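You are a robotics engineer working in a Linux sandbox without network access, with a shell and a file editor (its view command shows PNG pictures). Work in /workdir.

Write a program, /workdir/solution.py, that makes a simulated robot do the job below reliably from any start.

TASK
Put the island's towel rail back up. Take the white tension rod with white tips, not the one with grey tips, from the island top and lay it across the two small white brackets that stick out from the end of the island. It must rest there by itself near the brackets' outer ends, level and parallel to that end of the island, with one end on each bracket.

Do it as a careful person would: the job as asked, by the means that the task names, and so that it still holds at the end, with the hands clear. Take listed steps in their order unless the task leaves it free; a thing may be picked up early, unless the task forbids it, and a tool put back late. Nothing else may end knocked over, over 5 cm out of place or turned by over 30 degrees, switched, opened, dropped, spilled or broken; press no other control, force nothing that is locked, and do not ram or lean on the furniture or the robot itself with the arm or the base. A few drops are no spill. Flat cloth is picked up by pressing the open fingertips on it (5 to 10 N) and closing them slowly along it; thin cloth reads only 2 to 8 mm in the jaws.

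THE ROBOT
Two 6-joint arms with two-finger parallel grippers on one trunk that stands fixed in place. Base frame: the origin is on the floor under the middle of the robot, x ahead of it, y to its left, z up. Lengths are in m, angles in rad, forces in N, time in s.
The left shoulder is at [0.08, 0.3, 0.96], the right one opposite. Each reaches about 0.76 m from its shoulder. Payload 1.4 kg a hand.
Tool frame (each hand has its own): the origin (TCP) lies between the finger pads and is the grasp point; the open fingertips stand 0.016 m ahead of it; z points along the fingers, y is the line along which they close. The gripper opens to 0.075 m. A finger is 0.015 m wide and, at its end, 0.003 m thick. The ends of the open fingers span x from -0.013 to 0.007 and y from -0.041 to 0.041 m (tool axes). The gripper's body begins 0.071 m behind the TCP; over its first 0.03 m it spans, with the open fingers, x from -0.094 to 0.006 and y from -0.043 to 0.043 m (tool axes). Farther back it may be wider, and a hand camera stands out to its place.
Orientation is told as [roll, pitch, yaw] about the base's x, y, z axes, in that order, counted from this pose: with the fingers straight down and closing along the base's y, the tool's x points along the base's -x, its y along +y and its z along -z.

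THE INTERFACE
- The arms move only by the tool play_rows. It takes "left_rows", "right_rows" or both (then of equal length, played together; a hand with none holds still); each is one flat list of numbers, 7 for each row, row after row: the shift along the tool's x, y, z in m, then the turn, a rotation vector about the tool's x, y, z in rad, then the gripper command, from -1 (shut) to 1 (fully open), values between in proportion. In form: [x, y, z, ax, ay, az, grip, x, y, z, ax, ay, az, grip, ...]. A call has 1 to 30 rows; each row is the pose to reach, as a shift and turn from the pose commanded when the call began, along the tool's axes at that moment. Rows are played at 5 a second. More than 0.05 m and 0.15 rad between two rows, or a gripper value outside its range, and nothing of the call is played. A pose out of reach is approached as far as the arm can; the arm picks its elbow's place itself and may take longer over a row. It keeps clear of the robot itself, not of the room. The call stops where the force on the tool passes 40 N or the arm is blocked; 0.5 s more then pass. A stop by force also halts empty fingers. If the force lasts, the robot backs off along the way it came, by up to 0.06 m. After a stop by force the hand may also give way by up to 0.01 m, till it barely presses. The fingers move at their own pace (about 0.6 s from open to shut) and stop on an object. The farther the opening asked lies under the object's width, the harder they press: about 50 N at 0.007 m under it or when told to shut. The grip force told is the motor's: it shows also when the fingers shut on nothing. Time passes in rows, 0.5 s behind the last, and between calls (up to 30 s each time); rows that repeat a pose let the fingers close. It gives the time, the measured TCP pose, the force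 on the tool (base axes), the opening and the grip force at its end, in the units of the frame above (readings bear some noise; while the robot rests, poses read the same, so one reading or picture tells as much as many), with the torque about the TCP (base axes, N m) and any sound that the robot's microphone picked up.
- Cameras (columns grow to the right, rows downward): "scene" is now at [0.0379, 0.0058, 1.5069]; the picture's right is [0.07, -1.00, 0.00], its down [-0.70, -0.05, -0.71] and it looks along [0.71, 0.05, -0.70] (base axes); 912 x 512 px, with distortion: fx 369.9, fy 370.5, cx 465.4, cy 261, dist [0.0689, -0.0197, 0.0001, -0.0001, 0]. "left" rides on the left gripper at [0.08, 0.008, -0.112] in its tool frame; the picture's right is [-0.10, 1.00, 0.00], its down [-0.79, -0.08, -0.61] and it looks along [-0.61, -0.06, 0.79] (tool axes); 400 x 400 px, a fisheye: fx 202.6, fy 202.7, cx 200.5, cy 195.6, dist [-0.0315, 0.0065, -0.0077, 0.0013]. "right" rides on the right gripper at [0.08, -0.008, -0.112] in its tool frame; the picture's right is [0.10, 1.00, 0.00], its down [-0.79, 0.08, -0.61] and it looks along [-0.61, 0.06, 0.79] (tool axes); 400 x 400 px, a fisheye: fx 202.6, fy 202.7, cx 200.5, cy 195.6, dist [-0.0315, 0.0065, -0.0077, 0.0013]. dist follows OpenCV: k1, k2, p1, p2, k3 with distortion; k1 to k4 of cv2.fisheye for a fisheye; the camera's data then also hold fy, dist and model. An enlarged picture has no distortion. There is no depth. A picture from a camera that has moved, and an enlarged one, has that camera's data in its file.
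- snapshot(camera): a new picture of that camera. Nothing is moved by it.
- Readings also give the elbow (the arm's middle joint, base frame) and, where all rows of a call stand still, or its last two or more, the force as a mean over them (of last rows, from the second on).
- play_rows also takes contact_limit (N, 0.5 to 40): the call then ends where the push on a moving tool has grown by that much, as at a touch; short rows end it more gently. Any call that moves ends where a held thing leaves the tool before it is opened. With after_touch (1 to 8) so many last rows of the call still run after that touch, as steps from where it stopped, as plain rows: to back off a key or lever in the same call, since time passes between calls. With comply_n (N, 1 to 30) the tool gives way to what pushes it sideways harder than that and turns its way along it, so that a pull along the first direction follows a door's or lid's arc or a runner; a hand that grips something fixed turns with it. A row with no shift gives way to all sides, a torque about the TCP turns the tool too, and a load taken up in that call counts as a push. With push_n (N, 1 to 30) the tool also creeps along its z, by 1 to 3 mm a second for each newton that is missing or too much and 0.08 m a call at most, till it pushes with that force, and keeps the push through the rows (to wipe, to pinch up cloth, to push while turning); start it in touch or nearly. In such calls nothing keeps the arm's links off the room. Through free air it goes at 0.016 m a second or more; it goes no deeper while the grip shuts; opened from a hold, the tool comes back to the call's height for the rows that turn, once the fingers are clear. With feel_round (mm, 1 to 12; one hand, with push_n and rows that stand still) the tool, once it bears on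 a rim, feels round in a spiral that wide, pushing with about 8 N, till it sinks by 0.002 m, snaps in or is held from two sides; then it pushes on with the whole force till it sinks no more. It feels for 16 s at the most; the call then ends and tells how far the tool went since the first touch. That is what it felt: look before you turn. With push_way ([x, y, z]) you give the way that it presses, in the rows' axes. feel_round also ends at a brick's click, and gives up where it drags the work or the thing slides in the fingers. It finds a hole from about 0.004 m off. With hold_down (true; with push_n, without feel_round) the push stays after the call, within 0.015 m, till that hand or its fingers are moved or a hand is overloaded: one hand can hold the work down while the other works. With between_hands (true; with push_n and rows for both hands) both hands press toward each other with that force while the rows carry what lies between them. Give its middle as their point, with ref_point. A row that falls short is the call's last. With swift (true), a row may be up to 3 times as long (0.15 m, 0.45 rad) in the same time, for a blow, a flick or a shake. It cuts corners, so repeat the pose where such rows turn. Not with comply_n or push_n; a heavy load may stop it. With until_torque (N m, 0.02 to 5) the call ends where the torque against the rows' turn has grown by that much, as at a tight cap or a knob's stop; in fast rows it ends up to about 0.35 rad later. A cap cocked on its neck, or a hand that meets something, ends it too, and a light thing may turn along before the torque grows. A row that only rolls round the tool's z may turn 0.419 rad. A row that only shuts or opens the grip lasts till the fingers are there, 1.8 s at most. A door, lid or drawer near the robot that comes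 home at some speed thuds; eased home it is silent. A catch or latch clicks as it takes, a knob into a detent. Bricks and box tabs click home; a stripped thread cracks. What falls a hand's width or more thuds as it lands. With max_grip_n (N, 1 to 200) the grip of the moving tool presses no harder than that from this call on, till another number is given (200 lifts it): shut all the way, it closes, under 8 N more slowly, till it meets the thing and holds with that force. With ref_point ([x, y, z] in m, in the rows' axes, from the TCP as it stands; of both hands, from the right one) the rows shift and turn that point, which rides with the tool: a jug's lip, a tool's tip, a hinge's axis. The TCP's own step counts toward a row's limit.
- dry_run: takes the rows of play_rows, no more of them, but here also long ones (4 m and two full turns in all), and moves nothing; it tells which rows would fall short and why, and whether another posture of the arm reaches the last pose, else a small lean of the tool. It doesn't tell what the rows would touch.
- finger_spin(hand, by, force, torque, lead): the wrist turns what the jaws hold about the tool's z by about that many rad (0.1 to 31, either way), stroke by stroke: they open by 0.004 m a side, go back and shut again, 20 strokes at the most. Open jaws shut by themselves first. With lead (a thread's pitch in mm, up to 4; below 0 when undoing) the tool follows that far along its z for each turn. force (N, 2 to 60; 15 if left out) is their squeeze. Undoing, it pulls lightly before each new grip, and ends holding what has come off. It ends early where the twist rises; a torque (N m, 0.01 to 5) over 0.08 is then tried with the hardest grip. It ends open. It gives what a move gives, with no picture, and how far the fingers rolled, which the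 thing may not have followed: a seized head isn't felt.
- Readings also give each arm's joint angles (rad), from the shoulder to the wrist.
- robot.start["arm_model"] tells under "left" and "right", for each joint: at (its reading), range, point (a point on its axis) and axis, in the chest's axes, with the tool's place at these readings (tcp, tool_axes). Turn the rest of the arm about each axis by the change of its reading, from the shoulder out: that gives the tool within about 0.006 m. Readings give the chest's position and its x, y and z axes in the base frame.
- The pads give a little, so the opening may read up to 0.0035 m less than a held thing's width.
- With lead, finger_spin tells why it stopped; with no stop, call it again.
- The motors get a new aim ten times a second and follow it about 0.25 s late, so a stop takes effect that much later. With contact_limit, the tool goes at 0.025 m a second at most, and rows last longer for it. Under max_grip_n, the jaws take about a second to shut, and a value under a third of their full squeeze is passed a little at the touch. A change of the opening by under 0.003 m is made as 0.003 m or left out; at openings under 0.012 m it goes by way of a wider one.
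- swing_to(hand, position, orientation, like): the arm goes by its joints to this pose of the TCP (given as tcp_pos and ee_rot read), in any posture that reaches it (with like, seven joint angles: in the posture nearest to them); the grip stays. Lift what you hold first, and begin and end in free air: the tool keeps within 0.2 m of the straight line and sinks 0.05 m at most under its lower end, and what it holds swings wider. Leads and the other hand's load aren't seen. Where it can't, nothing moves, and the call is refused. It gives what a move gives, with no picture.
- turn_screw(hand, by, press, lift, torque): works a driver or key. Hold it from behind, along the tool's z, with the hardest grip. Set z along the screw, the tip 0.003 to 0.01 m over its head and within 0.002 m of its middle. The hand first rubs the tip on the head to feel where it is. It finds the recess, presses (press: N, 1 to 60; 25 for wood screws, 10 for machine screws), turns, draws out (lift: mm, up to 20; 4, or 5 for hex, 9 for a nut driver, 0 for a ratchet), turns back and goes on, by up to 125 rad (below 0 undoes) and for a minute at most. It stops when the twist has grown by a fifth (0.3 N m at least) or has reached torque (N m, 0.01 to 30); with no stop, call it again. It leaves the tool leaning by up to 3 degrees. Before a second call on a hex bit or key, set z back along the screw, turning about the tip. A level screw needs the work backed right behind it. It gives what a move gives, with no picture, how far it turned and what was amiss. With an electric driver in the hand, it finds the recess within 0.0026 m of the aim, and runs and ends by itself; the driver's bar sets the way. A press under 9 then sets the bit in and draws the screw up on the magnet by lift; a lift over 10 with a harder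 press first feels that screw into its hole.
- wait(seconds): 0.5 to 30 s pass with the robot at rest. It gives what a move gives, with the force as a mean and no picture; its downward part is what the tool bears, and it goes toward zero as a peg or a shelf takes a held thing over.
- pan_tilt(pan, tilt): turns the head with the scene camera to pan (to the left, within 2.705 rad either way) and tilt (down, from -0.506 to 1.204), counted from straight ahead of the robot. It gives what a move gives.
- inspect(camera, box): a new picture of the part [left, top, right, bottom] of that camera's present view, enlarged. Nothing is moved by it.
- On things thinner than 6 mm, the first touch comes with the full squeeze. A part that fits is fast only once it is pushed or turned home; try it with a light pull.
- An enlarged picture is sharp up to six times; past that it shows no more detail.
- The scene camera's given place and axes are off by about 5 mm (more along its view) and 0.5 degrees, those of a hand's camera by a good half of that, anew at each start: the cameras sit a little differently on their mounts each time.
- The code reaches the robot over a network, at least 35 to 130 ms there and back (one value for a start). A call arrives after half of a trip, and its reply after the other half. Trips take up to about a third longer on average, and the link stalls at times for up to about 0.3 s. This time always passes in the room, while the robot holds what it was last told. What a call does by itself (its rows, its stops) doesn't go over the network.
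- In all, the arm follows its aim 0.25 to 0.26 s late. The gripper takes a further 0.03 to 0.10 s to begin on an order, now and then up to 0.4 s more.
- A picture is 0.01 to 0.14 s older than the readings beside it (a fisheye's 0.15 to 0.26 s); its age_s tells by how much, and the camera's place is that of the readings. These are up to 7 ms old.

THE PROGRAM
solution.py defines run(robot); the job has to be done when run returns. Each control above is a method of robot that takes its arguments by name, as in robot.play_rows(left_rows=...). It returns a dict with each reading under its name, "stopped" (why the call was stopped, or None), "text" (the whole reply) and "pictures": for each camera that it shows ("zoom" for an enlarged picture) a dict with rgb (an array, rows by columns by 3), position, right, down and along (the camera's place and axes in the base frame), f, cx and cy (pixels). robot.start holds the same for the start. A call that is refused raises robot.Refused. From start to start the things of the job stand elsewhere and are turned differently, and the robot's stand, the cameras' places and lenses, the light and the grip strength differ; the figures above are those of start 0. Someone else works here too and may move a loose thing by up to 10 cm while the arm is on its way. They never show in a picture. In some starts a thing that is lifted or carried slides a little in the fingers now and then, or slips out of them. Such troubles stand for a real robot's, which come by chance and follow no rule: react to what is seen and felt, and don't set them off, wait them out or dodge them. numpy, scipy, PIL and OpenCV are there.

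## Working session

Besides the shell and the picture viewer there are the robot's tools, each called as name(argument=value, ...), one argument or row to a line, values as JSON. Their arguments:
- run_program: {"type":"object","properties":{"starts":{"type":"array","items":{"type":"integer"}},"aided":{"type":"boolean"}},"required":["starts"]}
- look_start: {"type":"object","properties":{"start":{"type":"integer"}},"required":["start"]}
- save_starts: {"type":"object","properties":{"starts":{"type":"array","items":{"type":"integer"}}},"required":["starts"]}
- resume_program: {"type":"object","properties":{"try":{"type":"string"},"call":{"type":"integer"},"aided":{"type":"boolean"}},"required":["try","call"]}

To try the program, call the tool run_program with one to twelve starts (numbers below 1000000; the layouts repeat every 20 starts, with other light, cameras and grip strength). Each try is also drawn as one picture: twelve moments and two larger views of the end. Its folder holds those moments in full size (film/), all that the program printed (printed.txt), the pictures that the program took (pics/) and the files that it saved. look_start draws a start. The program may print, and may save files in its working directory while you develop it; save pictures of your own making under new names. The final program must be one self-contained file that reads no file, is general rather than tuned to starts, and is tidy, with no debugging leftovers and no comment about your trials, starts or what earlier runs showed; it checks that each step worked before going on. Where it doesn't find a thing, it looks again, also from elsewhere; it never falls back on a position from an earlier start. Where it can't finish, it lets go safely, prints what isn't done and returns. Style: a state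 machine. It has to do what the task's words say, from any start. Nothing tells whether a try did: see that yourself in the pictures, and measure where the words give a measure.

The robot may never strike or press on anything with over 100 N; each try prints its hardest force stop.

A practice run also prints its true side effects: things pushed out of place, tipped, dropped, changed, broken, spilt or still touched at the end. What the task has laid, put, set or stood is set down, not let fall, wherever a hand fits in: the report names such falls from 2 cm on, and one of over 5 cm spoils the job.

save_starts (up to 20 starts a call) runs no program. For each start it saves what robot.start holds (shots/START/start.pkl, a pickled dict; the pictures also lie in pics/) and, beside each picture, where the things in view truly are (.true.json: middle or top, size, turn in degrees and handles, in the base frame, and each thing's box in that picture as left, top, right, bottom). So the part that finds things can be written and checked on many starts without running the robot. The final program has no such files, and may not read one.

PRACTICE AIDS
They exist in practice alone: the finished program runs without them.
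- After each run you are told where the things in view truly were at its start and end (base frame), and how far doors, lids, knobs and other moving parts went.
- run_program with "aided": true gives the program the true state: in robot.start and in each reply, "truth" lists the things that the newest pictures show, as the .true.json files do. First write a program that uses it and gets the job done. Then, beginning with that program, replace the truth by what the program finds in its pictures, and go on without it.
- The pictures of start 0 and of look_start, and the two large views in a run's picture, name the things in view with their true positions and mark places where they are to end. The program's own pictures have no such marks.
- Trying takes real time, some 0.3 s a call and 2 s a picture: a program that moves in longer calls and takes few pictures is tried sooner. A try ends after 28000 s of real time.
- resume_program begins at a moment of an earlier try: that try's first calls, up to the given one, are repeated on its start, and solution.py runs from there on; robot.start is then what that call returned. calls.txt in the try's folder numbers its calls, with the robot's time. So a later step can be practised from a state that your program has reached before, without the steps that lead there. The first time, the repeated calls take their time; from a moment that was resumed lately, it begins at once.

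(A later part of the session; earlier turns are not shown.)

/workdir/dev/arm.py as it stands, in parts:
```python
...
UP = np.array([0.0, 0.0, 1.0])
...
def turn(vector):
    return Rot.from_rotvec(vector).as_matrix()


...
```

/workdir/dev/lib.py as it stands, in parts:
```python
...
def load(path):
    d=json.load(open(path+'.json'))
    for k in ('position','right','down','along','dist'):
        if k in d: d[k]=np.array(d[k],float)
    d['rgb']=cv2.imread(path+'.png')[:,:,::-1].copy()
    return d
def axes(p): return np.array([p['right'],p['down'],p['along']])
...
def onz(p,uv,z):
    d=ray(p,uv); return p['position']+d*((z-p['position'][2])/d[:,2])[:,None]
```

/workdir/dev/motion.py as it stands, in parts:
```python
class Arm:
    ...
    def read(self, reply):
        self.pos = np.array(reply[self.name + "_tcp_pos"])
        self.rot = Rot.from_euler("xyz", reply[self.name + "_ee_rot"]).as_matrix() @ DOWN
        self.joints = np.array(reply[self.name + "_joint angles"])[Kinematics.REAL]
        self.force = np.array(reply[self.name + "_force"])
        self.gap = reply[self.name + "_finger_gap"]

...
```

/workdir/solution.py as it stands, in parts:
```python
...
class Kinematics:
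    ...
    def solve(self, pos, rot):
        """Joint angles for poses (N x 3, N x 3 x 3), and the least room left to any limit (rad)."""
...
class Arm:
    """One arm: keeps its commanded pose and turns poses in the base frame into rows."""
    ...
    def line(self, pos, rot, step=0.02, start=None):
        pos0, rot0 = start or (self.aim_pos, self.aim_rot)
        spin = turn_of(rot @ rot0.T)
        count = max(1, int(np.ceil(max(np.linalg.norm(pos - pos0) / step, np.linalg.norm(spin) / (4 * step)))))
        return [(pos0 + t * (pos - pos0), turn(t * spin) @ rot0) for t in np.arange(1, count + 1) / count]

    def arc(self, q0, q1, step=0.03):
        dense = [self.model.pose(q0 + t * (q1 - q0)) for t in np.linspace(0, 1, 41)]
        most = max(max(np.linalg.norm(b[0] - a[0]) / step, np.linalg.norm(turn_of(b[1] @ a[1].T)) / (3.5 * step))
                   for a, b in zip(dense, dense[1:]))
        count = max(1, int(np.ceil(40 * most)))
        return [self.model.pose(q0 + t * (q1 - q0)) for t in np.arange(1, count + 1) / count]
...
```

run_program(
  starts=[0,1,2,3,4,5,6,7,8,9],
)

```text
start 0: the program ran to its end; ended at 6 s after 4 calls; force stops 0; side effects: none; picture: runs/005_start0/film.png
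truly, at the start (base frame, m): white-tipped tension rod middle [0.588, -0.046, 0.93], turned 81.0 degrees; sprung end of the white-tipped tension rod middle [0.618, 0.14, 0.93], slid to -0.0 (shut 0.0, open 0.05)
truly, at the end (base frame, m): white-tipped tension rod middle [0.588, -0.046, 0.93], turned 81.0 degrees
truly, parts that move: sprung end of the white-tipped tension rod slides from 0 (shut) to 50 (open) mm: -0 at the start, -0 to -0 on the way, -0 at the end
left [-1.346 -0.244  1.592  1.4    1.574 -0.002] [0.00102658 0.00159297 0.00133484] [ 1.9  0.6 -0.1]
right [-1.346 -0.251  1.599  1.4    1.573 -0.002] [ 0.0011089  -0.00017949  0.00061233] [ 0.7 -0.1 -0.8]
['stopped', 'text', 'clock', 'chest position', 'chest axes', 'head pan, tilt', 'pictures']

start 1: the program ran to its end; ended at 5 s after 4 calls; force stops 0; side effects: none; picture: runs/005_start1/film.png
truly, at the start (base frame, m): white-tipped tension rod middle [0.611, 0.007, 0.93], turned 122.0 degrees; sprung end of the white-tipped tension rod middle [0.511, 0.166, 0.93], slid to -0.0 (shut 0.0, open 0.05)
truly, at the end (base frame, m): white-tipped tension rod middle [0.611, 0.007, 0.93], turned 122.0 degrees
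truly, parts that move: sprung end of the white-tipped tension rod slides from 0 (shut) to 50 (open) mm: -0 at the start, -0 to -0 on the way, -0 at the end
left [-1.349 -0.248  1.602  1.398  1.576 -0.002] [-0.00031049  0.00073471 -0.00109201] [-0.8 -1.5 -2.2]
right [-1.342 -0.257  1.606  1.403  1.574  0.005] [ 0.00081924  0.00249928 -0.00017079] [ 0.6  2.4 -2.5]
['stopped', 'text', 'clock', 'chest position', 'chest axes', 'head pan, tilt', 'pictures']

start 2: the program ran to its end; ended at 5 s after 4 calls; force stops 0; side effects: none; picture: runs/005_start2/film.png
truly, at the start (base frame, m): white-tipped tension rod middle [0.645, 0.088, 0.93], turned 128.0 degrees; sprung end of the white-tipped tension rod middle [0.529, 0.237, 0.93], slid to -0.0 (shut 0.0, open 0.05)
truly, at the end (base frame, m): white-tipped tension rod middle [0.645, 0.088, 0.93], turned 128.0 degrees
truly, parts that move: sprung end of the white-tipped tension rod slides from 0 (shut) to 50 (open) mm: -0 at the start, -0 to -0 on the way, -0 at the end
left [-1.349 -0.25   1.602  1.401  1.571 -0.002] [-8.24437841e-05 -5.83586407e-04 -8.94908965e-04] [ 1.  -2.  -2.4]
right [-1.346 -0.251  1.6    1.395  1.574 -0.003] [ 5.37654881e-04 -1.21958975e-03  9.04572776e-05] [ 0.4 -1.9  2.1]
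['stopped', 'text', 'clock', 'chest position', 'chest axes', 'head pan, tilt', 'pictures']

start 3: the program ran to its end; ended at 6 s after 4 calls; force stops 0; side effects: none; picture: runs/005_start3/film.png
truly, at the start (base frame, m): white-tipped tension rod middle [0.431, 0.487, 0.93], turned -64.0 degrees; right island drawer middle [0.573, 0.6, 0.784], slid to 0.0 (shut 0.0, open 0.3); sprung end of the white-tipped tension rod middle [0.513, 0.318, 0.93], slid to -0.0 (shut 0.0, open 0.05)
truly, at the end (base frame, m): white-tipped tension rod middle [0.431, 0.487, 0.93], turned -64.0 degrees
truly, parts that move: right island drawer slides from 0 (shut) to 300 (open) mm: 0 at the start, 0 to 0 on the way, 0 at the end; sprung end of the white-tipped tension rod slides from 0 (shut) to 50 (open) mm: -0 at the start, -0 to -0 on the way, -0 at the end
left [-1.347 -0.239  1.592  1.398  1.567 -0.009] [ 1.26615768e-03  2.67213391e-03 -5.68673840e-06] [1.8 1.4 2.5]
right [-1.351 -0.246  1.602  1.393  1.571  0.   ] [ 0.00030185 -0.00209708 -0.0009057 ] [ 1.5 -3.8  4.3]
['stopped', 'text', 'clock', 'chest position', 'chest axes', 'head pan, tilt', 'pictures']

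start 4: the program ran to its end; ended at 6 s after 4 calls; force stops 0; side effects: none; picture: runs/005_start4/film.png
truly, at the start (base frame, m): white-tipped tension rod middle [0.507, 0.53, 0.93], turned -56.0 degrees; sprung end of the white-tipped tension rod middle [0.613, 0.375, 0.93], slid to -0.0 (shut 0.0, open 0.05)
truly, at the end (base frame, m): white-tipped tension rod middle [0.507, 0.53, 0.93], turned -56.0 degrees
truly, parts that move: sprung end of the white-tipped tension rod slides from 0 (shut) to 50 (open) mm: -0 at the start, -0 to -0 on the way, -0 at the end
left [-1.34  -0.253  1.602  1.396  1.576  0.005] [ 1.74429757e-03 -2.73443426e-05  3.64472823e-04] [ 1.6  0.  -0.6]
right [-1.349 -0.243  1.59   1.396  1.567 -0.005] [ 0.00138477 -0.00296637  0.00128815] [ 0.9 -1.1  0.1]
['stopped', 'text', 'clock', 'chest position', 'chest axes', 'head pan, tilt', 'pictures']

start 5: the program ran to its end; ended at 5 s after 4 calls; force stops 0; side effects: none; picture: runs/005_start5/film.png
truly, at the start (base frame, m): white-tipped tension rod middle [0.466, 0.008, 0.93], turned -1.0 degrees; sprung end of the white-tipped tension rod middle [0.655, 0.005, 0.93], slid to -0.0 (shut 0.0, open 0.05)
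truly, at the end (base frame, m): white-tipped tension rod middle [0.466, 0.008, 0.93], turned -1.0 degrees
truly, parts that move: sprung end of the white-tipped tension rod slides from 0 (shut) to 50 (open) mm: -0 at the start, -0 to -0 on the way, -0 at the end
left [-1.36  -0.253  1.599  1.403  1.573 -0.007] [-0.00276838  0.00010616  0.00074004] [ 0.2 -2.8 -2.4]
right [-1.347 -0.244  1.6    1.4    1.571 -0.005] [ 0.0005222  -0.00066901 -0.00127256] [ 1.   0.3 -1.1]
['stopped', 'text', 'clock', 'chest position', 'chest axes', 'head pan, tilt', 'pictures']

start 6: the program ran to its end; ended at 5 s after 4 calls; force stops 0; side effects: none; picture: runs/005_start6/film.png
truly, at the start (base frame, m): white-tipped tension rod middle [0.522, 0.11, 0.93], turned 9.0 degrees; right island drawer middle [0.644, 0.176, 0.784], slid to 0.0 (shut 0.0, open 0.3); sprung end of the white-tipped tension rod middle [0.708, 0.14, 0.93], slid to -0.0 (shut 0.0, open 0.05)
truly, at the end (base frame, m): white-tipped tension rod middle [0.522, 0.11, 0.93], turned 9.0 degrees
truly, parts that move: right island drawer slides from 0 (shut) to 300 (open) mm: 0 at the start, 0 to 0 on the way, 0 at the end; sprung end of the white-tipped tension rod slides from 0 (shut) to 50 (open) mm: -0 at the start, -0 to -0 on the way, -0 at the end
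left [-1.34  -0.255  1.609  1.401  1.574  0.005] [ 0.00127119 -0.00290229 -0.00155581] [ 0.3 -3.  -4.2]
right [-1.358 -0.253  1.602  1.4    1.567 -0.009] [-1.71058922e-03  1.64697448e-04 -9.41621069e-05] [ 1.  -1.9  2.3]
['stopped', 'text', 'clock', 'chest position', 'chest axes', 'head pan, tilt', 'pictures']

start 7: the program ran to its end; ended at 6 s after 4 calls; force stops 0; side effects: none; picture: runs/005_start7/film.png
truly, at the start (base frame, m): white-tipped tension rod middle [0.544, -0.055, 0.93], turned 94.0 degrees; sprung end of the white-tipped tension rod middle [0.531, 0.132, 0.93], slid to -0.0 (shut 0.0, open 0.05)
truly, at the end (base frame, m): white-tipped tension rod middle [0.544, -0.055, 0.93], turned 94.0 degrees
truly, parts that move: sprung end of the white-tipped tension rod slides from 0 (shut) to 50 (open) mm: -0 at the start, -0 to -0 on the way, -0 at the end
left [-1.342 -0.246  1.599  1.396  1.569 -0.002] [0.00196513 0.00109828 0.00046181] [2.9 3.6 4.3]
right [-1.337 -0.248  1.599  1.4    1.574  0.007] [2.54023526e-03 2.48320411e-04 5.92179461e-05] [ 0.5 -1.   2.2]
['stopped', 'text', 'clock', 'chest position', 'chest axes', 'head pan, tilt', 'pictures']

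start 8: the program ran to its end; ended at 5 s after 4 calls; force stops 0; side effects: none; picture: runs/005_start8/film.png
truly, at the start (base frame, m): white-tipped tension rod middle [0.428, 0.506, 0.929], turned -45.0 degrees; right island drawer middle [0.573, 0.6, 0.784], slid to 0.0 (shut 0.0, open 0.3)
truly, at the end (base frame, m): white-tipped tension rod middle [0.428, 0.506, 0.929], turned -45.0 degrees
truly, parts that move: right island drawer slides from 0 (shut) to 300 (open) mm: 0 at the start, 0 to 0 on the way, 0 at the end
left [-1.356 -0.251  1.595  1.401  1.569 -0.009] [-0.00121772  0.00059929  0.00136363] [ 0.1 -0.2  0.8]
right [-1.342 -0.253  1.599  1.4    1.573  0.003] [0.00114486 0.00015797 0.00093556] [ 1.5 -1.   1.5]
['stopped', 'text', 'clock', 'chest position', 'chest axes', 'head pan, tilt', 'pictures']

start 9: the program ran to its end; ended at 6 s after 4 calls; force stops 0; side effects: none; picture: runs/005_start9/film.png
truly, at the start (base frame, m): white-tipped tension rod middle [0.64, -0.161, 0.93], turned 158.0 degrees; sprung end of the white-tipped tension rod middle [0.466, -0.089, 0.93], slid to -0.0 (shut 0.0, open 0.05)
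truly, at the end (base frame, m): white-tipped tension rod middle [0.64, -0.161, 0.93], turned 158.0 degrees
truly, parts that move: sprung end of the white-tipped tension rod slides from 0 (shut) to 50 (open) mm: -0 at the start, -0 to -0 on the way, -0 at the end
left [-1.34  -0.253  1.609  1.395  1.574  0.003] [ 0.00149915 -0.00057386 -0.00137416] [0.3 2.6 4. ]
right [-1.36  -0.257  1.606  1.395  1.567 -0.01 ] [-0.00195375 -0.00026107  0.00045846] [ 0.4  1.3 -0.1]
['stopped', 'text', 'clock', 'chest position', 'chest axes', 'head pan, tilt', 'pictures']
```

```bash
cd /workdir; ls runs/005_start0/pics; cat > dev/mont.py <<'EOF'
import sys,cv2,numpy as np
out,cols,scale=sys.argv[1],int(sys.argv[2]),float(sys.argv[3])
ims=[]
for f in sys.argv[4:]:
    im=cv2.imread(f); im=cv2.resize(im,None,fx=scale,fy=scale,interpolation=cv2.INTER_AREA if scale<1 else cv2.INTER_CUBIC)
    cv2.putText(im,f.replace('runs/','').replace('/pics','').replace('view/','')[:-4],(5,15),0,0.45,(0,0,255),1); ims.append(im)
h=max(i.shape[0] for i in ims); w=max(i.shape[1] for i in ims)
ims=[np.pad(i,((0,h-i.shape[0]),(0,w-i.shape[1]),(0,0))) for i in ims]
while len(ims)%cols: ims.append(np.zeros_like(ims[0]))
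cv2.imwrite(out,np.vstack([np.hstack(ims[i:i+cols]) for i in range(0,len(ims),cols)]))
EOF
python3 dev/mont.py view/a.png 3 0.6 runs/005_start[0-68-9]/pics/001_scene.png
```

```text
000_left.json
000_left.png
000_right.json
000_right.png
000_scene.json
000_scene.png
003_scene.json
003_scene.png
004_left.json
004_left.png
005_right.json
005_right.png[ WARN:0@0.009] global loadsave.cpp:275 findDecoder imread_('runs/005_start[0-68-9]/pics/001_scene.png'): can't open/read file: check file path/integrity
Traceback (most recent call last):
  File "/workdir/dev/mont.py", line 5, in <module>
    im=cv2.imread(f); im=cv2.resize(im,None,fx=scale,fy=scale,interpolation=cv2.INTER_AREA if scale<1 else cv2.INTER_CUBIC)
                         ~~~~~~~~~~^^^^^^^^^^^^^^^^^^^^^^^^^^^^^^^^^^^^^^^^^^^^^^^^^^^^^^^^^^^^^^^^^^^^^^^^^^^^^^^^^^^^^^^^
cv2.error: OpenCV(4.12.0) /io/opencv/modules/imgproc/src/resize.cpp:4208: error: (-215:Assertion failed) !ssize.empty() in function 'resize'
```

View /workdir/view/a.png

```text
The path /workdir/view/a.png does not exist. Please provide a valid path.
```

```bash
cd /workdir; python3 dev/mont.py view/a.png 3 0.6 runs/005_start[0-68-9]/pics/003_scene.png
```

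```text
(no output)
```

View /workdir/view/a.png

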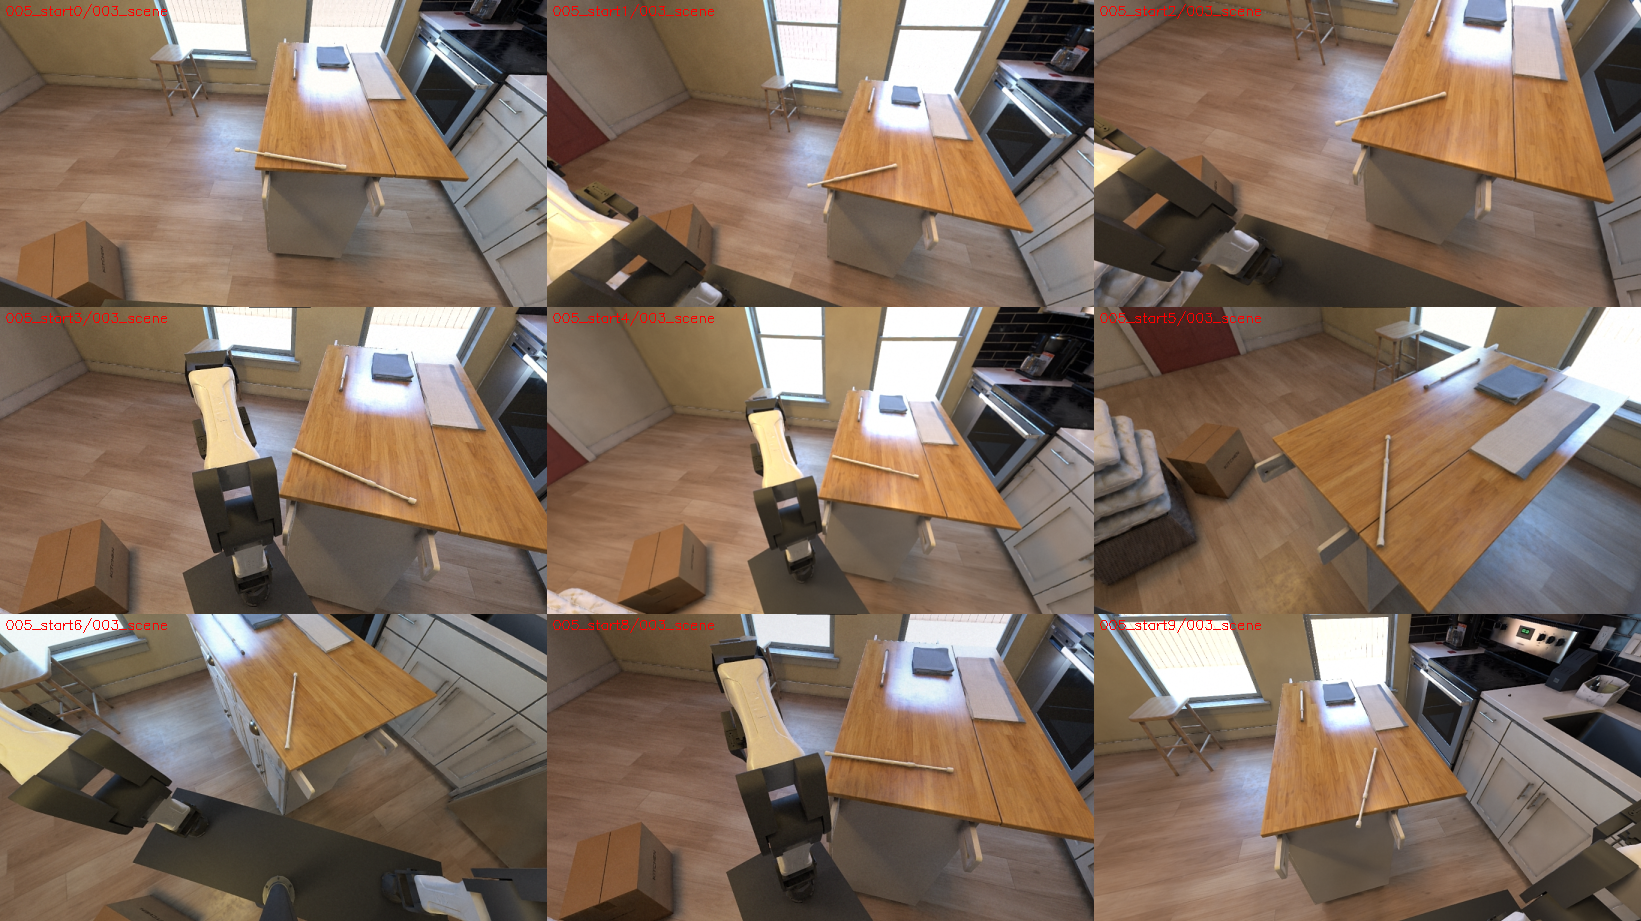

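```bash
cd /workdir; cat > dev/cam.py <<'EOF'
class View:
    """A picture with its camera."""

    def __init__(self, data):
        self.rgb = np.asarray(data["rgb"], np.float32)
        self.position = np.array(data["position"], float)
        self.axes = np.array([data["right"], data["down"], data["along"]], float)
        self.focal = np.array([data["f"], data.get("fy", data["f"])])
        self.centre = np.array([data["cx"], data["cy"]])
        self.model, self.dist = data.get("model"), data.get("dist")
        self.size = np.array(self.rgb.shape[1::-1])

    def project(self, points):
        c = (np.asarray(points, float) - self.position) @ self.axes.T
        radius = np.hypot(c[..., 0], c[..., 1]) + 1e-12
        angle = np.minimum(np.arctan2(radius, c[..., 2]), 1.5)
        if self.model == "fisheye":
            angle = np.minimum(angle, 1.3)
            spread = angle * np.polyval([*self.dist[::-1], 1], angle ** 2)
        elif self.model:
            spread = np.tan(angle)
            spread = spread * np.polyval([self.dist[4], self.dist[1], self.dist[0], 1], np.minimum(spread ** 2, 3))
        else:
            spread = np.tan(angle)
        return c[..., :2] * (spread / radius)[..., None] * self.focal + self.centre

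    def shows(self, pixels, margin=1):
        return ((pixels >= margin) & (pixels <= self.size - 1 - margin)).all(-1)

    def colours(self, pixels):
        """Colours at pixels (rows x columns x 2), NaN outside the picture."""
        colours = cv2.remap(self.rgb, pixels.astype(np.float32), None, cv2.INTER_LINEAR)
        colours[~self.shows(pixels)] = np.nan
        return colours
EOF
cat > dev/t_coarse.py <<'EOF'
import sys,glob; sys.path.insert(0,'dev')
from lib import load
import numpy as np, cv2
exec(open('dev/arm.py').read()); exec(open('dev/cam.py').read())
outs=[]
for s in (0,3,5,6,2,4):
    v=View(load(f'runs/005_start{s}/pics/003_scene'))
    g=np.mgrid[1.7:0.1:-0.003,1.1:-0.9:-0.003]
    P=np.stack([g[0],g[1],np.full_like(g[0],0.921)],-1)
    c=np.nan_to_num(v.colours(v.project(P)))
    w=(c[...,0]-c[...,2])/(c.sum(-1)+30)
    outs.append(np.hstack([c[...,::-1],np.repeat(np.clip(w*600,0,255)[...,None],3,2)]).astype(np.uint8))
im=np.vstack([np.hstack(outs[i:i+2]) for i in (0,2,4)])
cv2.imwrite('view/a.png',cv2.resize(im,None,fx=0.6,fy=0.6,interpolation=cv2.INTER_AREA))
EOF
python3 dev/t_coarse.py
```

```text
(no output)
```

View /workdir/view/a.png

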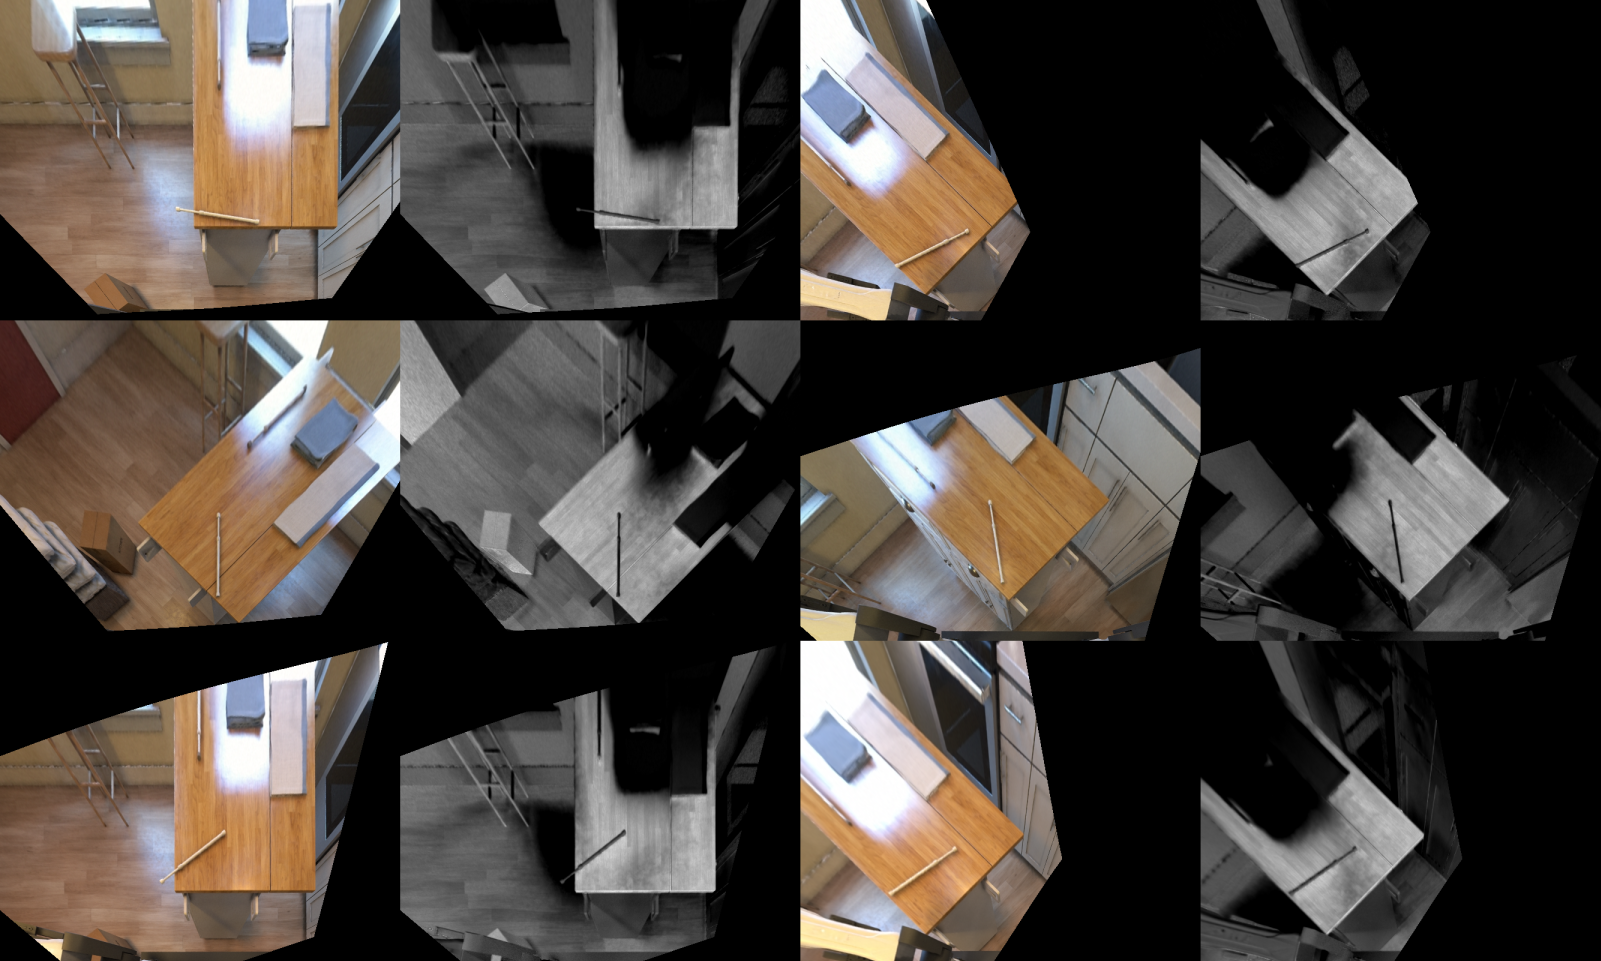

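```bash
cd /workdir; cat > dev/coarse.py <<'EOF'
TOP_Z, TOP_WIDTH = 0.921, 0.705


def woodiness(colours):
    return (colours[..., 0] - colours[..., 2]) / (colours.sum(-1) + 30)


def plane_grid(origin, yaw, xs, ys):
    """Points of a level grid, rows along its x and columns along its y."""
    rot = turn(UP * yaw)
    return np.asarray(origin, float) + xs[:, None, None] * rot[:, 0] + ys[None, :, None] * rot[:, 1]


def strip_mean(table, x0, x1, y0, y1, cell):
    """For each cell, the mean of the known values in a rectangle beside it (NaN if few are known)."""
    rows, cols = (np.arange(n - 1) for n in table.shape[:2])
    r0, r1 = (np.clip(rows + round(v / cell), 0, len(rows)) for v in (x0, x1))
    c0, c1 = (np.clip(cols + round(v / cell), 0, len(cols)) for v in (y0, y1))
    band = table[r1] - table[r0]
    sums = band[:, c1] - band[:, c0]
    enough = sums[..., 1] > 0.3 * (x1 - x0) * (y1 - y0) / cell ** 2
    return np.where(enough, sums[..., 0] / np.maximum(sums[..., 1], 1), np.nan)


def search_island(view):
    """The middle of the wooden top's near end, the top's heading and the match's strength."""
    cell, half, band, depth = 0.008, TOP_WIDTH / 2, 0.032, 0.28
    xs, ys = np.arange(0.1, 1.5, cell), np.arange(-1.2, 1.2, cell)
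    best = (0.0, None, None)
    for yaw in np.radians(np.arange(-90, 91, 2.5)):
        grid = plane_grid([0, 0, TOP_Z], yaw, xs, ys)
        wood = woodiness(view.colours(view.project(grid)))
        table = cv2.integral(np.dstack([np.nan_to_num(wood), np.isfinite(wood)]).astype(np.float64))
        end = strip_mean(table, 0, band, -half, half, cell) - strip_mean(table, -band, 0, -half, half, cell)
        left = strip_mean(table, 0, depth, half - band, half, cell) - strip_mean(table, 0, depth, half, half + band, cell)
        right = strip_mean(table, 0, depth, -half, band - half, cell) - strip_mean(table, 0, depth, -half - band, -half, cell)
        sides = np.nan_to_num([end, left, right])
        score = sides.mean(0) + sides.min(0)
        cell_at = np.unravel_index(score.argmax(), score.shape)
        if score[cell_at] > best[0]:
            best = (score[cell_at], grid[cell_at], yaw)
    return best
EOF
cat > dev/t_coarse.py <<'EOF'
import sys,glob,time; sys.path.insert(0,'dev')
from lib import load
import numpy as np, cv2
np.set_printoptions(precision=3,suppress=True)
for f in ('arm','cam','coarse'): exec(open(f'dev/{f}.py').read())
for s in range(20):
    for path in (f'runs/005_start{s}/pics/003_scene',f'shots/{s}/pics/000_scene'):
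        if not glob.glob(path+'.png'): continue
        t=time.time(); r=search_island(View(load(path))); print(s,round(r[0],3),r[1],round(np.degrees(r[2]),1),round(time.time()-t,2),end=' | ')
    print()
EOF
python3 dev/t_coarse.py
```

```text
0 0.431 [ 0.556 -0.224  0.921] 0.0 0.88 | 0 0.248 [ 0.564 -0.232  0.921] 0.0 0.84 | 
1 0.467 [ 0.5   -0.176  0.921] 0.0 0.83 | 1 0.362 [ 0.5   -0.176  0.921] 0.0 0.85 | 
2 0.494 [ 0.444 -0.12   0.921] 0.0 0.87 | 2 0.338 [ 0.444 -0.12   0.921] 0.0 0.86 | 
3 0.447 [0.467 0.229 0.921] 45.0 0.85 | 3 0.457 [0.467 0.229 0.921] 45.0 0.85 | 
4 0.427 [0.478 0.229 0.921] 45.0 0.84 | 4 0.192 [0.478 0.229 0.921] 45.0 0.86 | 
5 0.302 [0.438 0.161 0.921] -45.0 0.89 | 5 0.263 [0.457 0.153 0.921] -47.5 0.9 | 
6 0.383 [ 0.546 -0.19   0.921] 45.0 0.92 | 6 0.392 [ 0.546 -0.19   0.921] 45.0 0.93 | 
7 0.481 [ 0.452 -0.168  0.921] 0.0 0.91 | 7 0.302 [ 0.452 -0.168  0.921] 0.0 0.92 | 
8 0.446 [0.478 0.218 0.921] 45.0 0.9 | 8 0.473 [0.478 0.218 0.921] 45.0 0.93 | 
9 0.445 [ 0.452 -0.12   0.921] 0.0 0.91 | 9 0.329 [ 0.452 -0.12   0.921] 0.0 0.94 | 
10 0.346 [ 0.543 -0.233  0.921] 2.5 0.91 | 
11 0.334 [ 0.452 -0.128  0.921] 0.0 0.91 | 
12 0.347 [ 0.5   -0.168  0.921] 0.0 0.92 | 
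13 0.372 [ 0.557 -0.19   0.921] 45.0 0.91 | 
14 0.199 [0.666 0.437 0.921] 35.0 0.88 | 
15 0.298 [0.444 0.088 0.921] -45.0 0.89 | 
16 0.345 [ 0.444 -0.168  0.921] 0.0 0.88 | 
17 0.289 [ 0.492 -0.168  0.921] 0.0 0.89 | 
18 0.144 [ 0.452 -0.176  0.921] 0.0 0.92 | 
19 0.268 [ 0.508 -0.12   0.921] 0.0 0.87 | 
```

```bash
cd /workdir; cat > dev/collect2.py <<'EOF'
PARK = np.array([-1.6, -0.05, 1.5, 1.40, np.pi / 2, 0.0])

def play(robot, arms, paths, **options):
    count = max(len(p) for p in paths.values())
    paths = {a: p + [p[-1]] * (count - len(p)) for a, p in paths.items()}
    for first in range(0, count, 30):
        rows = {a.name + "_rows": a.rows(p[first:first + 30]) for a, p in paths.items()}
        reply = robot.play_rows(**rows, **options)
        for a in arms:
            a.read(reply)
        for a, p in paths.items():
            a.aim_pos, a.aim_rot = p[first:first + 30][-1]
        if reply["stopped"]:
            print("STOP", reply["text"]); break
    return reply

def zoom(robot, wide, points, margin=4):
    px = wide.project(points)
    lo, hi = px.min(0) - margin, px.max(0) + margin
    size = wide.size * min(1, max(*((hi - lo) / wide.size), 1 / 6))
    corner = np.clip((lo + hi - size) / 2, 0, wide.size - size)
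    return View(robot.inspect(camera="scene", box=[int(round(v)) for v in (*corner, *(corner + size))])["pictures"]["zoom"])

def run(robot):
    arms = [Arm(robot, "left"), Arm(robot, "right")]
    paths = {}
    for a in arms:
        high = np.array([a.pos[0], a.pos[1], max(a.pos[2], 0.99)])
        path = a.line(high, a.rot, 0.03)
        q = a.model.solve(high, a.rot)[0][0]
        folded = np.r_[q[0], PARK[1:]]
        paths[a] = path + a.arc(q, folded) + a.arc(folded, PARK)
    r = play(robot, arms, paths)
    wide = View(robot.snapshot(camera="scene")["pictures"]["scene"])
    score, mid, yaw = search_island(wide)
    R = turn(UP * yaw)
    aim = mid + R @ [0.05, 0.1, 0]
    robot.pan_tilt(pan=float(np.arctan2(aim[1], aim[0] + 0.045)), tilt=float(np.arctan2(1.5 - aim[2], np.hypot(aim[0] - 0.03, aim[1]))))
    wide = View(robot.snapshot(camera="scene")["pictures"]["scene"])
    score, mid, yaw = search_island(wide)
    R = turn(UP * yaw)
    def at(p): return mid + np.array(p) @ R.T
    zoom(robot, wide, at([[-0.12, 0.38, -0.1], [-0.12, -0.12, -0.1], [0.25, 0.38, 0], [0.25, -0.38, 0], [0, -0.38, 0]]))
    zoom(robot, wide, at([[-0.12, 0.38, -0.1], [-0.12, -0.12, -0.1], [0.03, 0.38, 0], [0.03, -0.15, 0]]))
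    for y in (0.31, -0.07):
        zoom(robot, wide, at([[-0.11, y, -0.09], [0.02, y, 0]]))
    print(round(score, 2), mid.round(3), np.degrees(yaw))
EOF
cat > dev/build.sh <<'EOF'
cd /workdir; (echo "import cv2"; for f in "$@"; do cat dev/$f.py; echo; echo; done) > solution.py
EOF
bash dev/build.sh arm motion cam coarse collect2
```

```text
(no output)
```

run_program(
  starts=[0,3,5,6,10,12,14,15,16,18],
)

```text
start 0: the program ran to its end; ended at 9 s after 8 calls; force stops 0; side effects: none; picture: runs/006_start0/film.png
truly, at the start (base frame, m): white-tipped tension rod middle [0.588, -0.046, 0.93], turned 81.0 degrees; sprung end of the white-tipped tension rod middle [0.618, 0.14, 0.93], slid to -0.0 (shut 0.0, open 0.05)
truly, at the end (base frame, m): white-tipped tension rod middle [0.588, -0.046, 0.93], turned 81.0 degrees
truly, parts that move: sprung end of the white-tipped tension rod slides from 0 (shut) to 50 (open) mm: -0 at the start, -0 to -0 on the way, -0 at the end
0.43 [ 0.564 -0.224  0.921] 0.0

start 3: the program ran to its end; ended at 9 s after 8 calls; force stops 0; side effects: none; picture: runs/006_start3/film.png
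truly, at the start (base frame, m): white-tipped tension rod middle [0.431, 0.487, 0.93], turned -64.0 degrees; right island drawer middle [0.573, 0.6, 0.784], slid to 0.0 (shut 0.0, open 0.3); sprung end of the white-tipped tension rod middle [0.513, 0.318, 0.93], slid to -0.0 (shut 0.0, open 0.05)
truly, at the end (base frame, m): white-tipped tension rod middle [0.431, 0.487, 0.93], turned -64.0 degrees
truly, parts that move: right island drawer slides from 0 (shut) to 300 (open) mm: 0 at the start, 0 to 0 on the way, 0 at the end; sprung end of the white-tipped tension rod slides from 0 (shut) to 50 (open) mm: -0 at the start, -0 to -0 on the way, -0 at the end
0.47 [0.467 0.229 0.921] 45.0

start 5: the program ran to its end; ended at 9 s after 8 calls; force stops 0; side effects: none; picture: runs/006_start5/film.png
truly, at the start (base frame, m): white-tipped tension rod middle [0.466, 0.008, 0.93], turned -1.0 degrees; sprung end of the white-tipped tension rod middle [0.655, 0.005, 0.93], slid to -0.0 (shut 0.0, open 0.05)
truly, at the end (base frame, m): white-tipped tension rod middle [0.466, 0.008, 0.93], turned -1.0 degrees
truly, parts that move: sprung end of the white-tipped tension rod slides from 0 (shut) to 50 (open) mm: -0 at the start, -0 to -0 on the way, -0 at the end
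0.31 [0.438 0.161 0.921] -45.0

start 6: the program ran to its end; ended at 9 s after 8 calls; force stops 0; side effects: none; picture: runs/006_start6/film.png
truly, at the start (base frame, m): white-tipped tension rod middle [0.522, 0.11, 0.93], turned 9.0 degrees; right island drawer middle [0.644, 0.176, 0.784], slid to 0.0 (shut 0.0, open 0.3); sprung end of the white-tipped tension rod middle [0.708, 0.14, 0.93], slid to -0.0 (shut 0.0, open 0.05)
truly, at the end (base frame, m): white-tipped tension rod middle [0.522, 0.11, 0.93], turned 9.0 degrees
truly, parts that move: right island drawer slides from 0 (shut) to 300 (open) mm: 0 at the start, 0 to 0 on the way, 0 at the end; sprung end of the white-tipped tension rod slides from 0 (shut) to 50 (open) mm: -0 at the start, -0 to -0 on the way, -0 at the end
0.38 [ 0.546 -0.19   0.921] 45.0

start 10: the program ran to its end; ended at 9 s after 8 calls; force stops 0; side effects: none; picture: runs/006_start10/film.png
truly, at the start (base frame, m): white-tipped tension rod middle [0.654, -0.094, 0.93], turned -134.0 degrees; sprung end of the white-tipped tension rod middle [0.522, -0.229, 0.93], slid to -0.0 (shut 0.0, open 0.05)
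truly, at the end (base frame, m): white-tipped tension rod middle [0.654, -0.094, 0.93], turned -134.0 degrees
truly, parts that move: sprung end of the white-tipped tension rod slides from 0 (shut) to 50 (open) mm: -0 at the start, -0 to -0 on the way, -0 at the end
0.42 [ 0.543 -0.233  0.921] 2.5

start 12: the program ran to its end; ended at 9 s after 8 calls; force stops 0; side effects: none; picture: runs/006_start12/film.png
truly, at the start (base frame, m): white-tipped tension rod middle [0.619, -0.075, 0.93], turned -140.0 degrees; sprung end of the white-tipped tension rod middle [0.476, -0.197, 0.93], slid to -0.0 (shut 0.0, open 0.05)
truly, at the end (base frame, m): white-tipped tension rod middle [0.619, -0.075, 0.93], turned -140.0 degrees
truly, parts that move: sprung end of the white-tipped tension rod slides from 0 (shut) to 50 (open) mm: -0 at the start, -0 to -0 on the way, -0 at the end
0.45 [ 0.5   -0.168  0.921] 0.0

start 14: the program ran to its end; ended at 9 s after 8 calls; force stops 0; side effects: none; picture: runs/006_start14/film.png
truly, at the start (base frame, m): white-tipped tension rod middle [0.697, 0.353, 0.93], turned -120.0 degrees; sprung end of the white-tipped tension rod middle [0.604, 0.19, 0.93], slid to -0.0 (shut 0.0, open 0.05)
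truly, at the end (base frame, m): white-tipped tension rod middle [0.697, 0.353, 0.93], turned -120.0 degrees
truly, parts that move: sprung end of the white-tipped tension rod slides from 0 (shut) to 50 (open) mm: -0 at the start, -0 to -0 on the way, -0 at the end
0.46 [0.512 0.263 0.921] 45.0

start 15: the program ran to its end; ended at 8 s after 8 calls; force stops 0; side effects: none; picture: runs/006_start15/film.png
truly, at the start (base frame, m): white-tipped tension rod middle [0.56, -0.041, 0.93], turned 1.0 degrees
truly, at the end (base frame, m): white-tipped tension rod middle [0.56, -0.041, 0.93], turned 1.0 degrees
0.29 [0.444 0.088 0.921] -45.0

start 16: the program ran to its end; ended at 9 s after 8 calls; force stops 0; side effects: none; picture: runs/006_start16/film.png
truly, at the start (base frame, m): white-tipped tension rod middle [0.586, -0.258, 0.93], turned 44.0 degrees
truly, at the end (base frame, m): white-tipped tension rod middle [0.586, -0.258, 0.93], turned 44.0 degrees
0.48 [ 0.444 -0.168  0.921] 0.0

start 18: the program ran to its end; ended at 9 s after 8 calls; force stops 0; side effects: none; picture: runs/006_start18/film.png
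truly, at the start (base frame, m): white-tipped tension rod middle [0.579, 0.045, 0.93], turned -27.0 degrees
truly, at the end (base frame, m): white-tipped tension rod middle [0.579, 0.045, 0.93], turned -27.0 degrees
0.45 [ 0.452 -0.184  0.921] 0.0
```

```bash
cd /workdir; ls runs/006_start0/pics/*.png; python3 dev/mont.py view/a.png 4 0.5 runs/006_start{0,3,5,6,14,15,16,18}/pics/00[78]_zoom.png
```

```text
runs/006_start0/pics/000_left.png
runs/006_start0/pics/000_right.png
runs/006_start0/pics/000_scene.png
runs/006_start0/pics/003_scene.png
runs/006_start0/pics/005_scene.png
runs/006_start0/pics/006_zoom.png
runs/006_start0/pics/007_zoom.png
runs/006_start0/pics/008_zoom.png
runs/006_start0/pics/009_zoom.png
```

View /workdir/view/a.png

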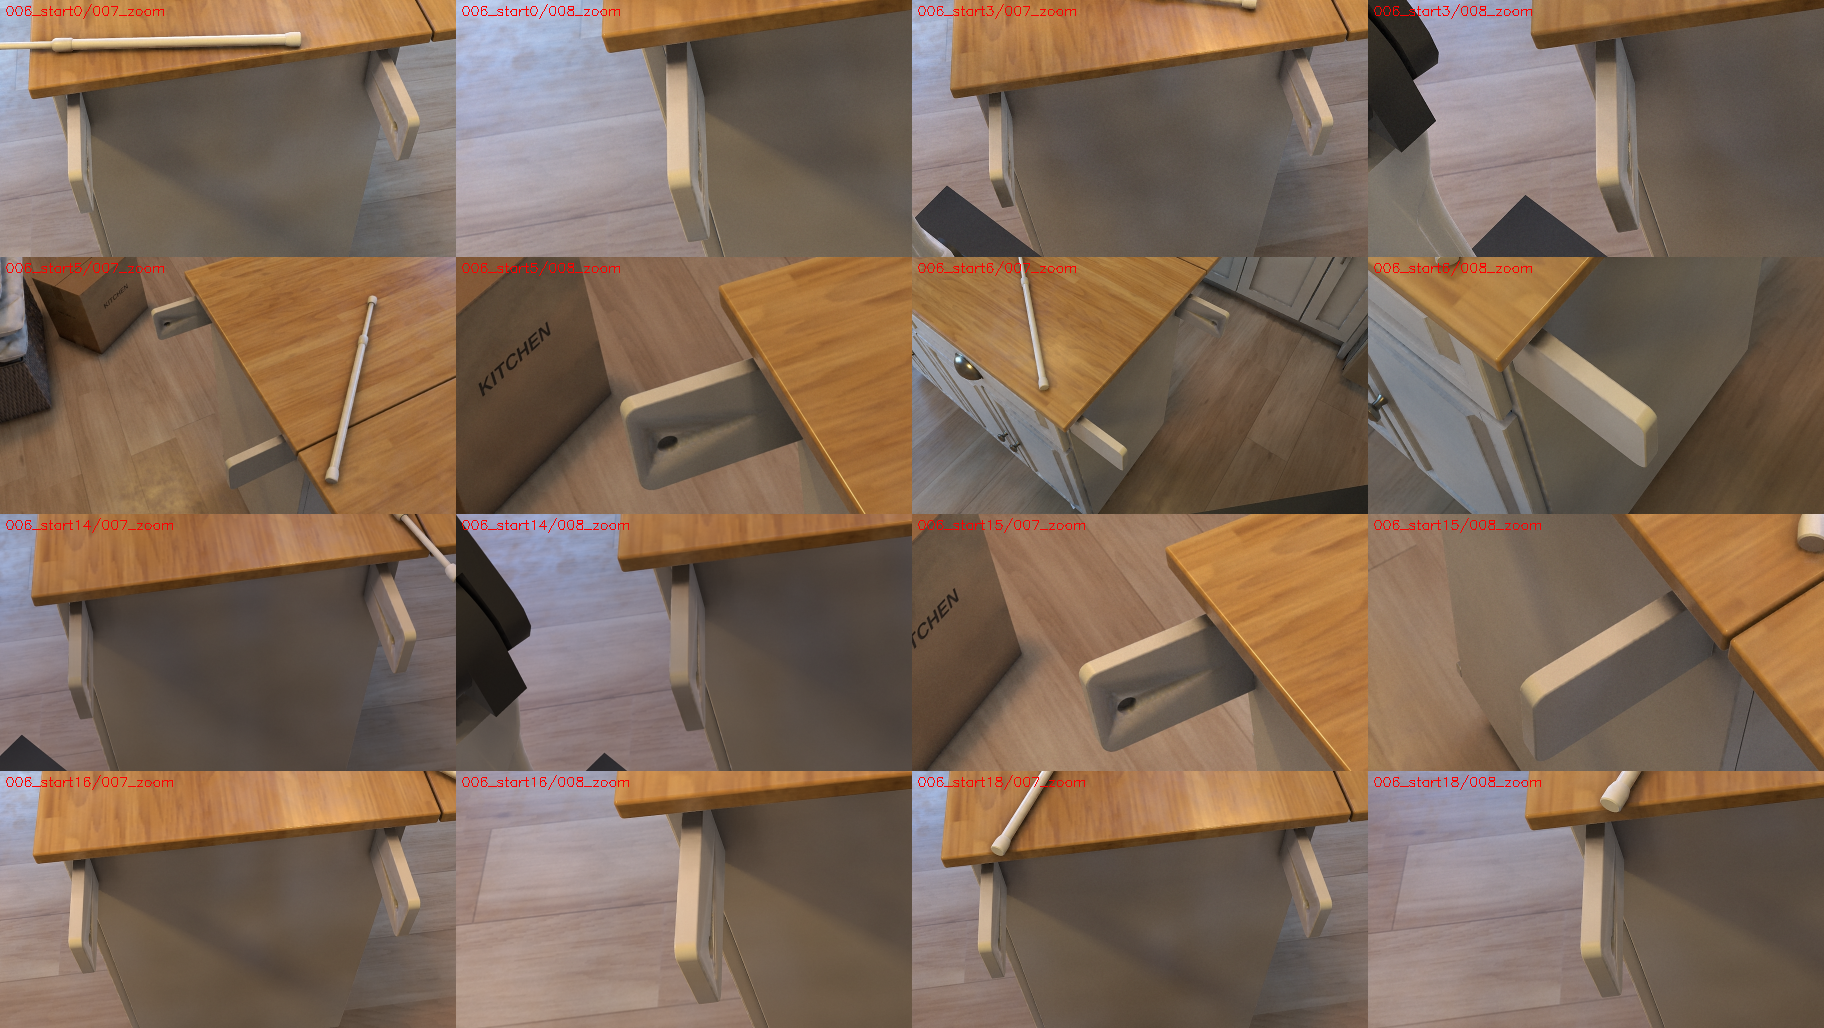

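```bash
cd /workdir; cat > dev/t_rect.py <<'EOF'
import sys,glob,time; sys.path.insert(0,'dev')
from lib import load
import numpy as np, cv2
np.set_printoptions(precision=4,suppress=True)
for f in ('arm','cam','coarse'): exec(open(f'dev/{f}.py').read())
from lib import onz
d=load('runs/006_start0/pics/007_zoom'); print(d['f'])
im=d['rgb'][:,:,::-1]
a=cv2.resize(im[40:140,0:300],None,fx=5,fy=5,interpolation=cv2.INTER_CUBIC)
b=cv2.resize(im[40:140,400:700],None,fx=5,fy=5,interpolation=cv2.INTER_CUBIC)
d=load('runs/004_start0/pics/001_zoom');im=d['rgb'][:,:,::-1]
c=cv2.resize(im[80:220,40:540],None,fx=3,fy=3,interpolation=cv2.INTER_CUBIC)
cv2.imwrite('view/a.png',np.vstack([b,c]))
e=onz(d,[[67,114],[124,123],[361,163],[424,174],[90,96],[84,142],[240,132],[236,155],[395,145],[388,193],[600,185],[595,219]],0.93); print(e)
for i,j in ((0,1),(0,2),(0,3)): print(np.linalg.norm(e[i]-e[j]))
dist=np.dot(e-d['position'],d['along'])
print([ (round(w*dist[k]/d['f'],4)) for k,w in ((4,46.4),(6,23.3),(8,48.5),(10,34.4))])
EOF
python3 dev/t_rect.py
```

```text
1343.8
[[0.647  0.2178 0.93  ]
 [0.6435 0.1952 0.93  ]
 [0.628  0.1029 0.93  ]
 [0.6238 0.079  0.93  ]
 [0.6576 0.2111 0.93  ]
 [0.6321 0.2082 0.93  ]
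 [0.6416 0.1505 0.93  ]
 [0.6291 0.1501 0.93  ]
 [0.6386 0.0913 0.93  ]
 [0.613  0.0912 0.93  ]
 [0.6225 0.0137 0.93  ]
 [0.6048 0.0148 0.93  ]]
0.02289495904421344
0.11643656763548435
0.14077828753362842
[np.float64(0.0178), np.float64(0.0088), np.float64(0.0182), np.float64(0.0127)]
```

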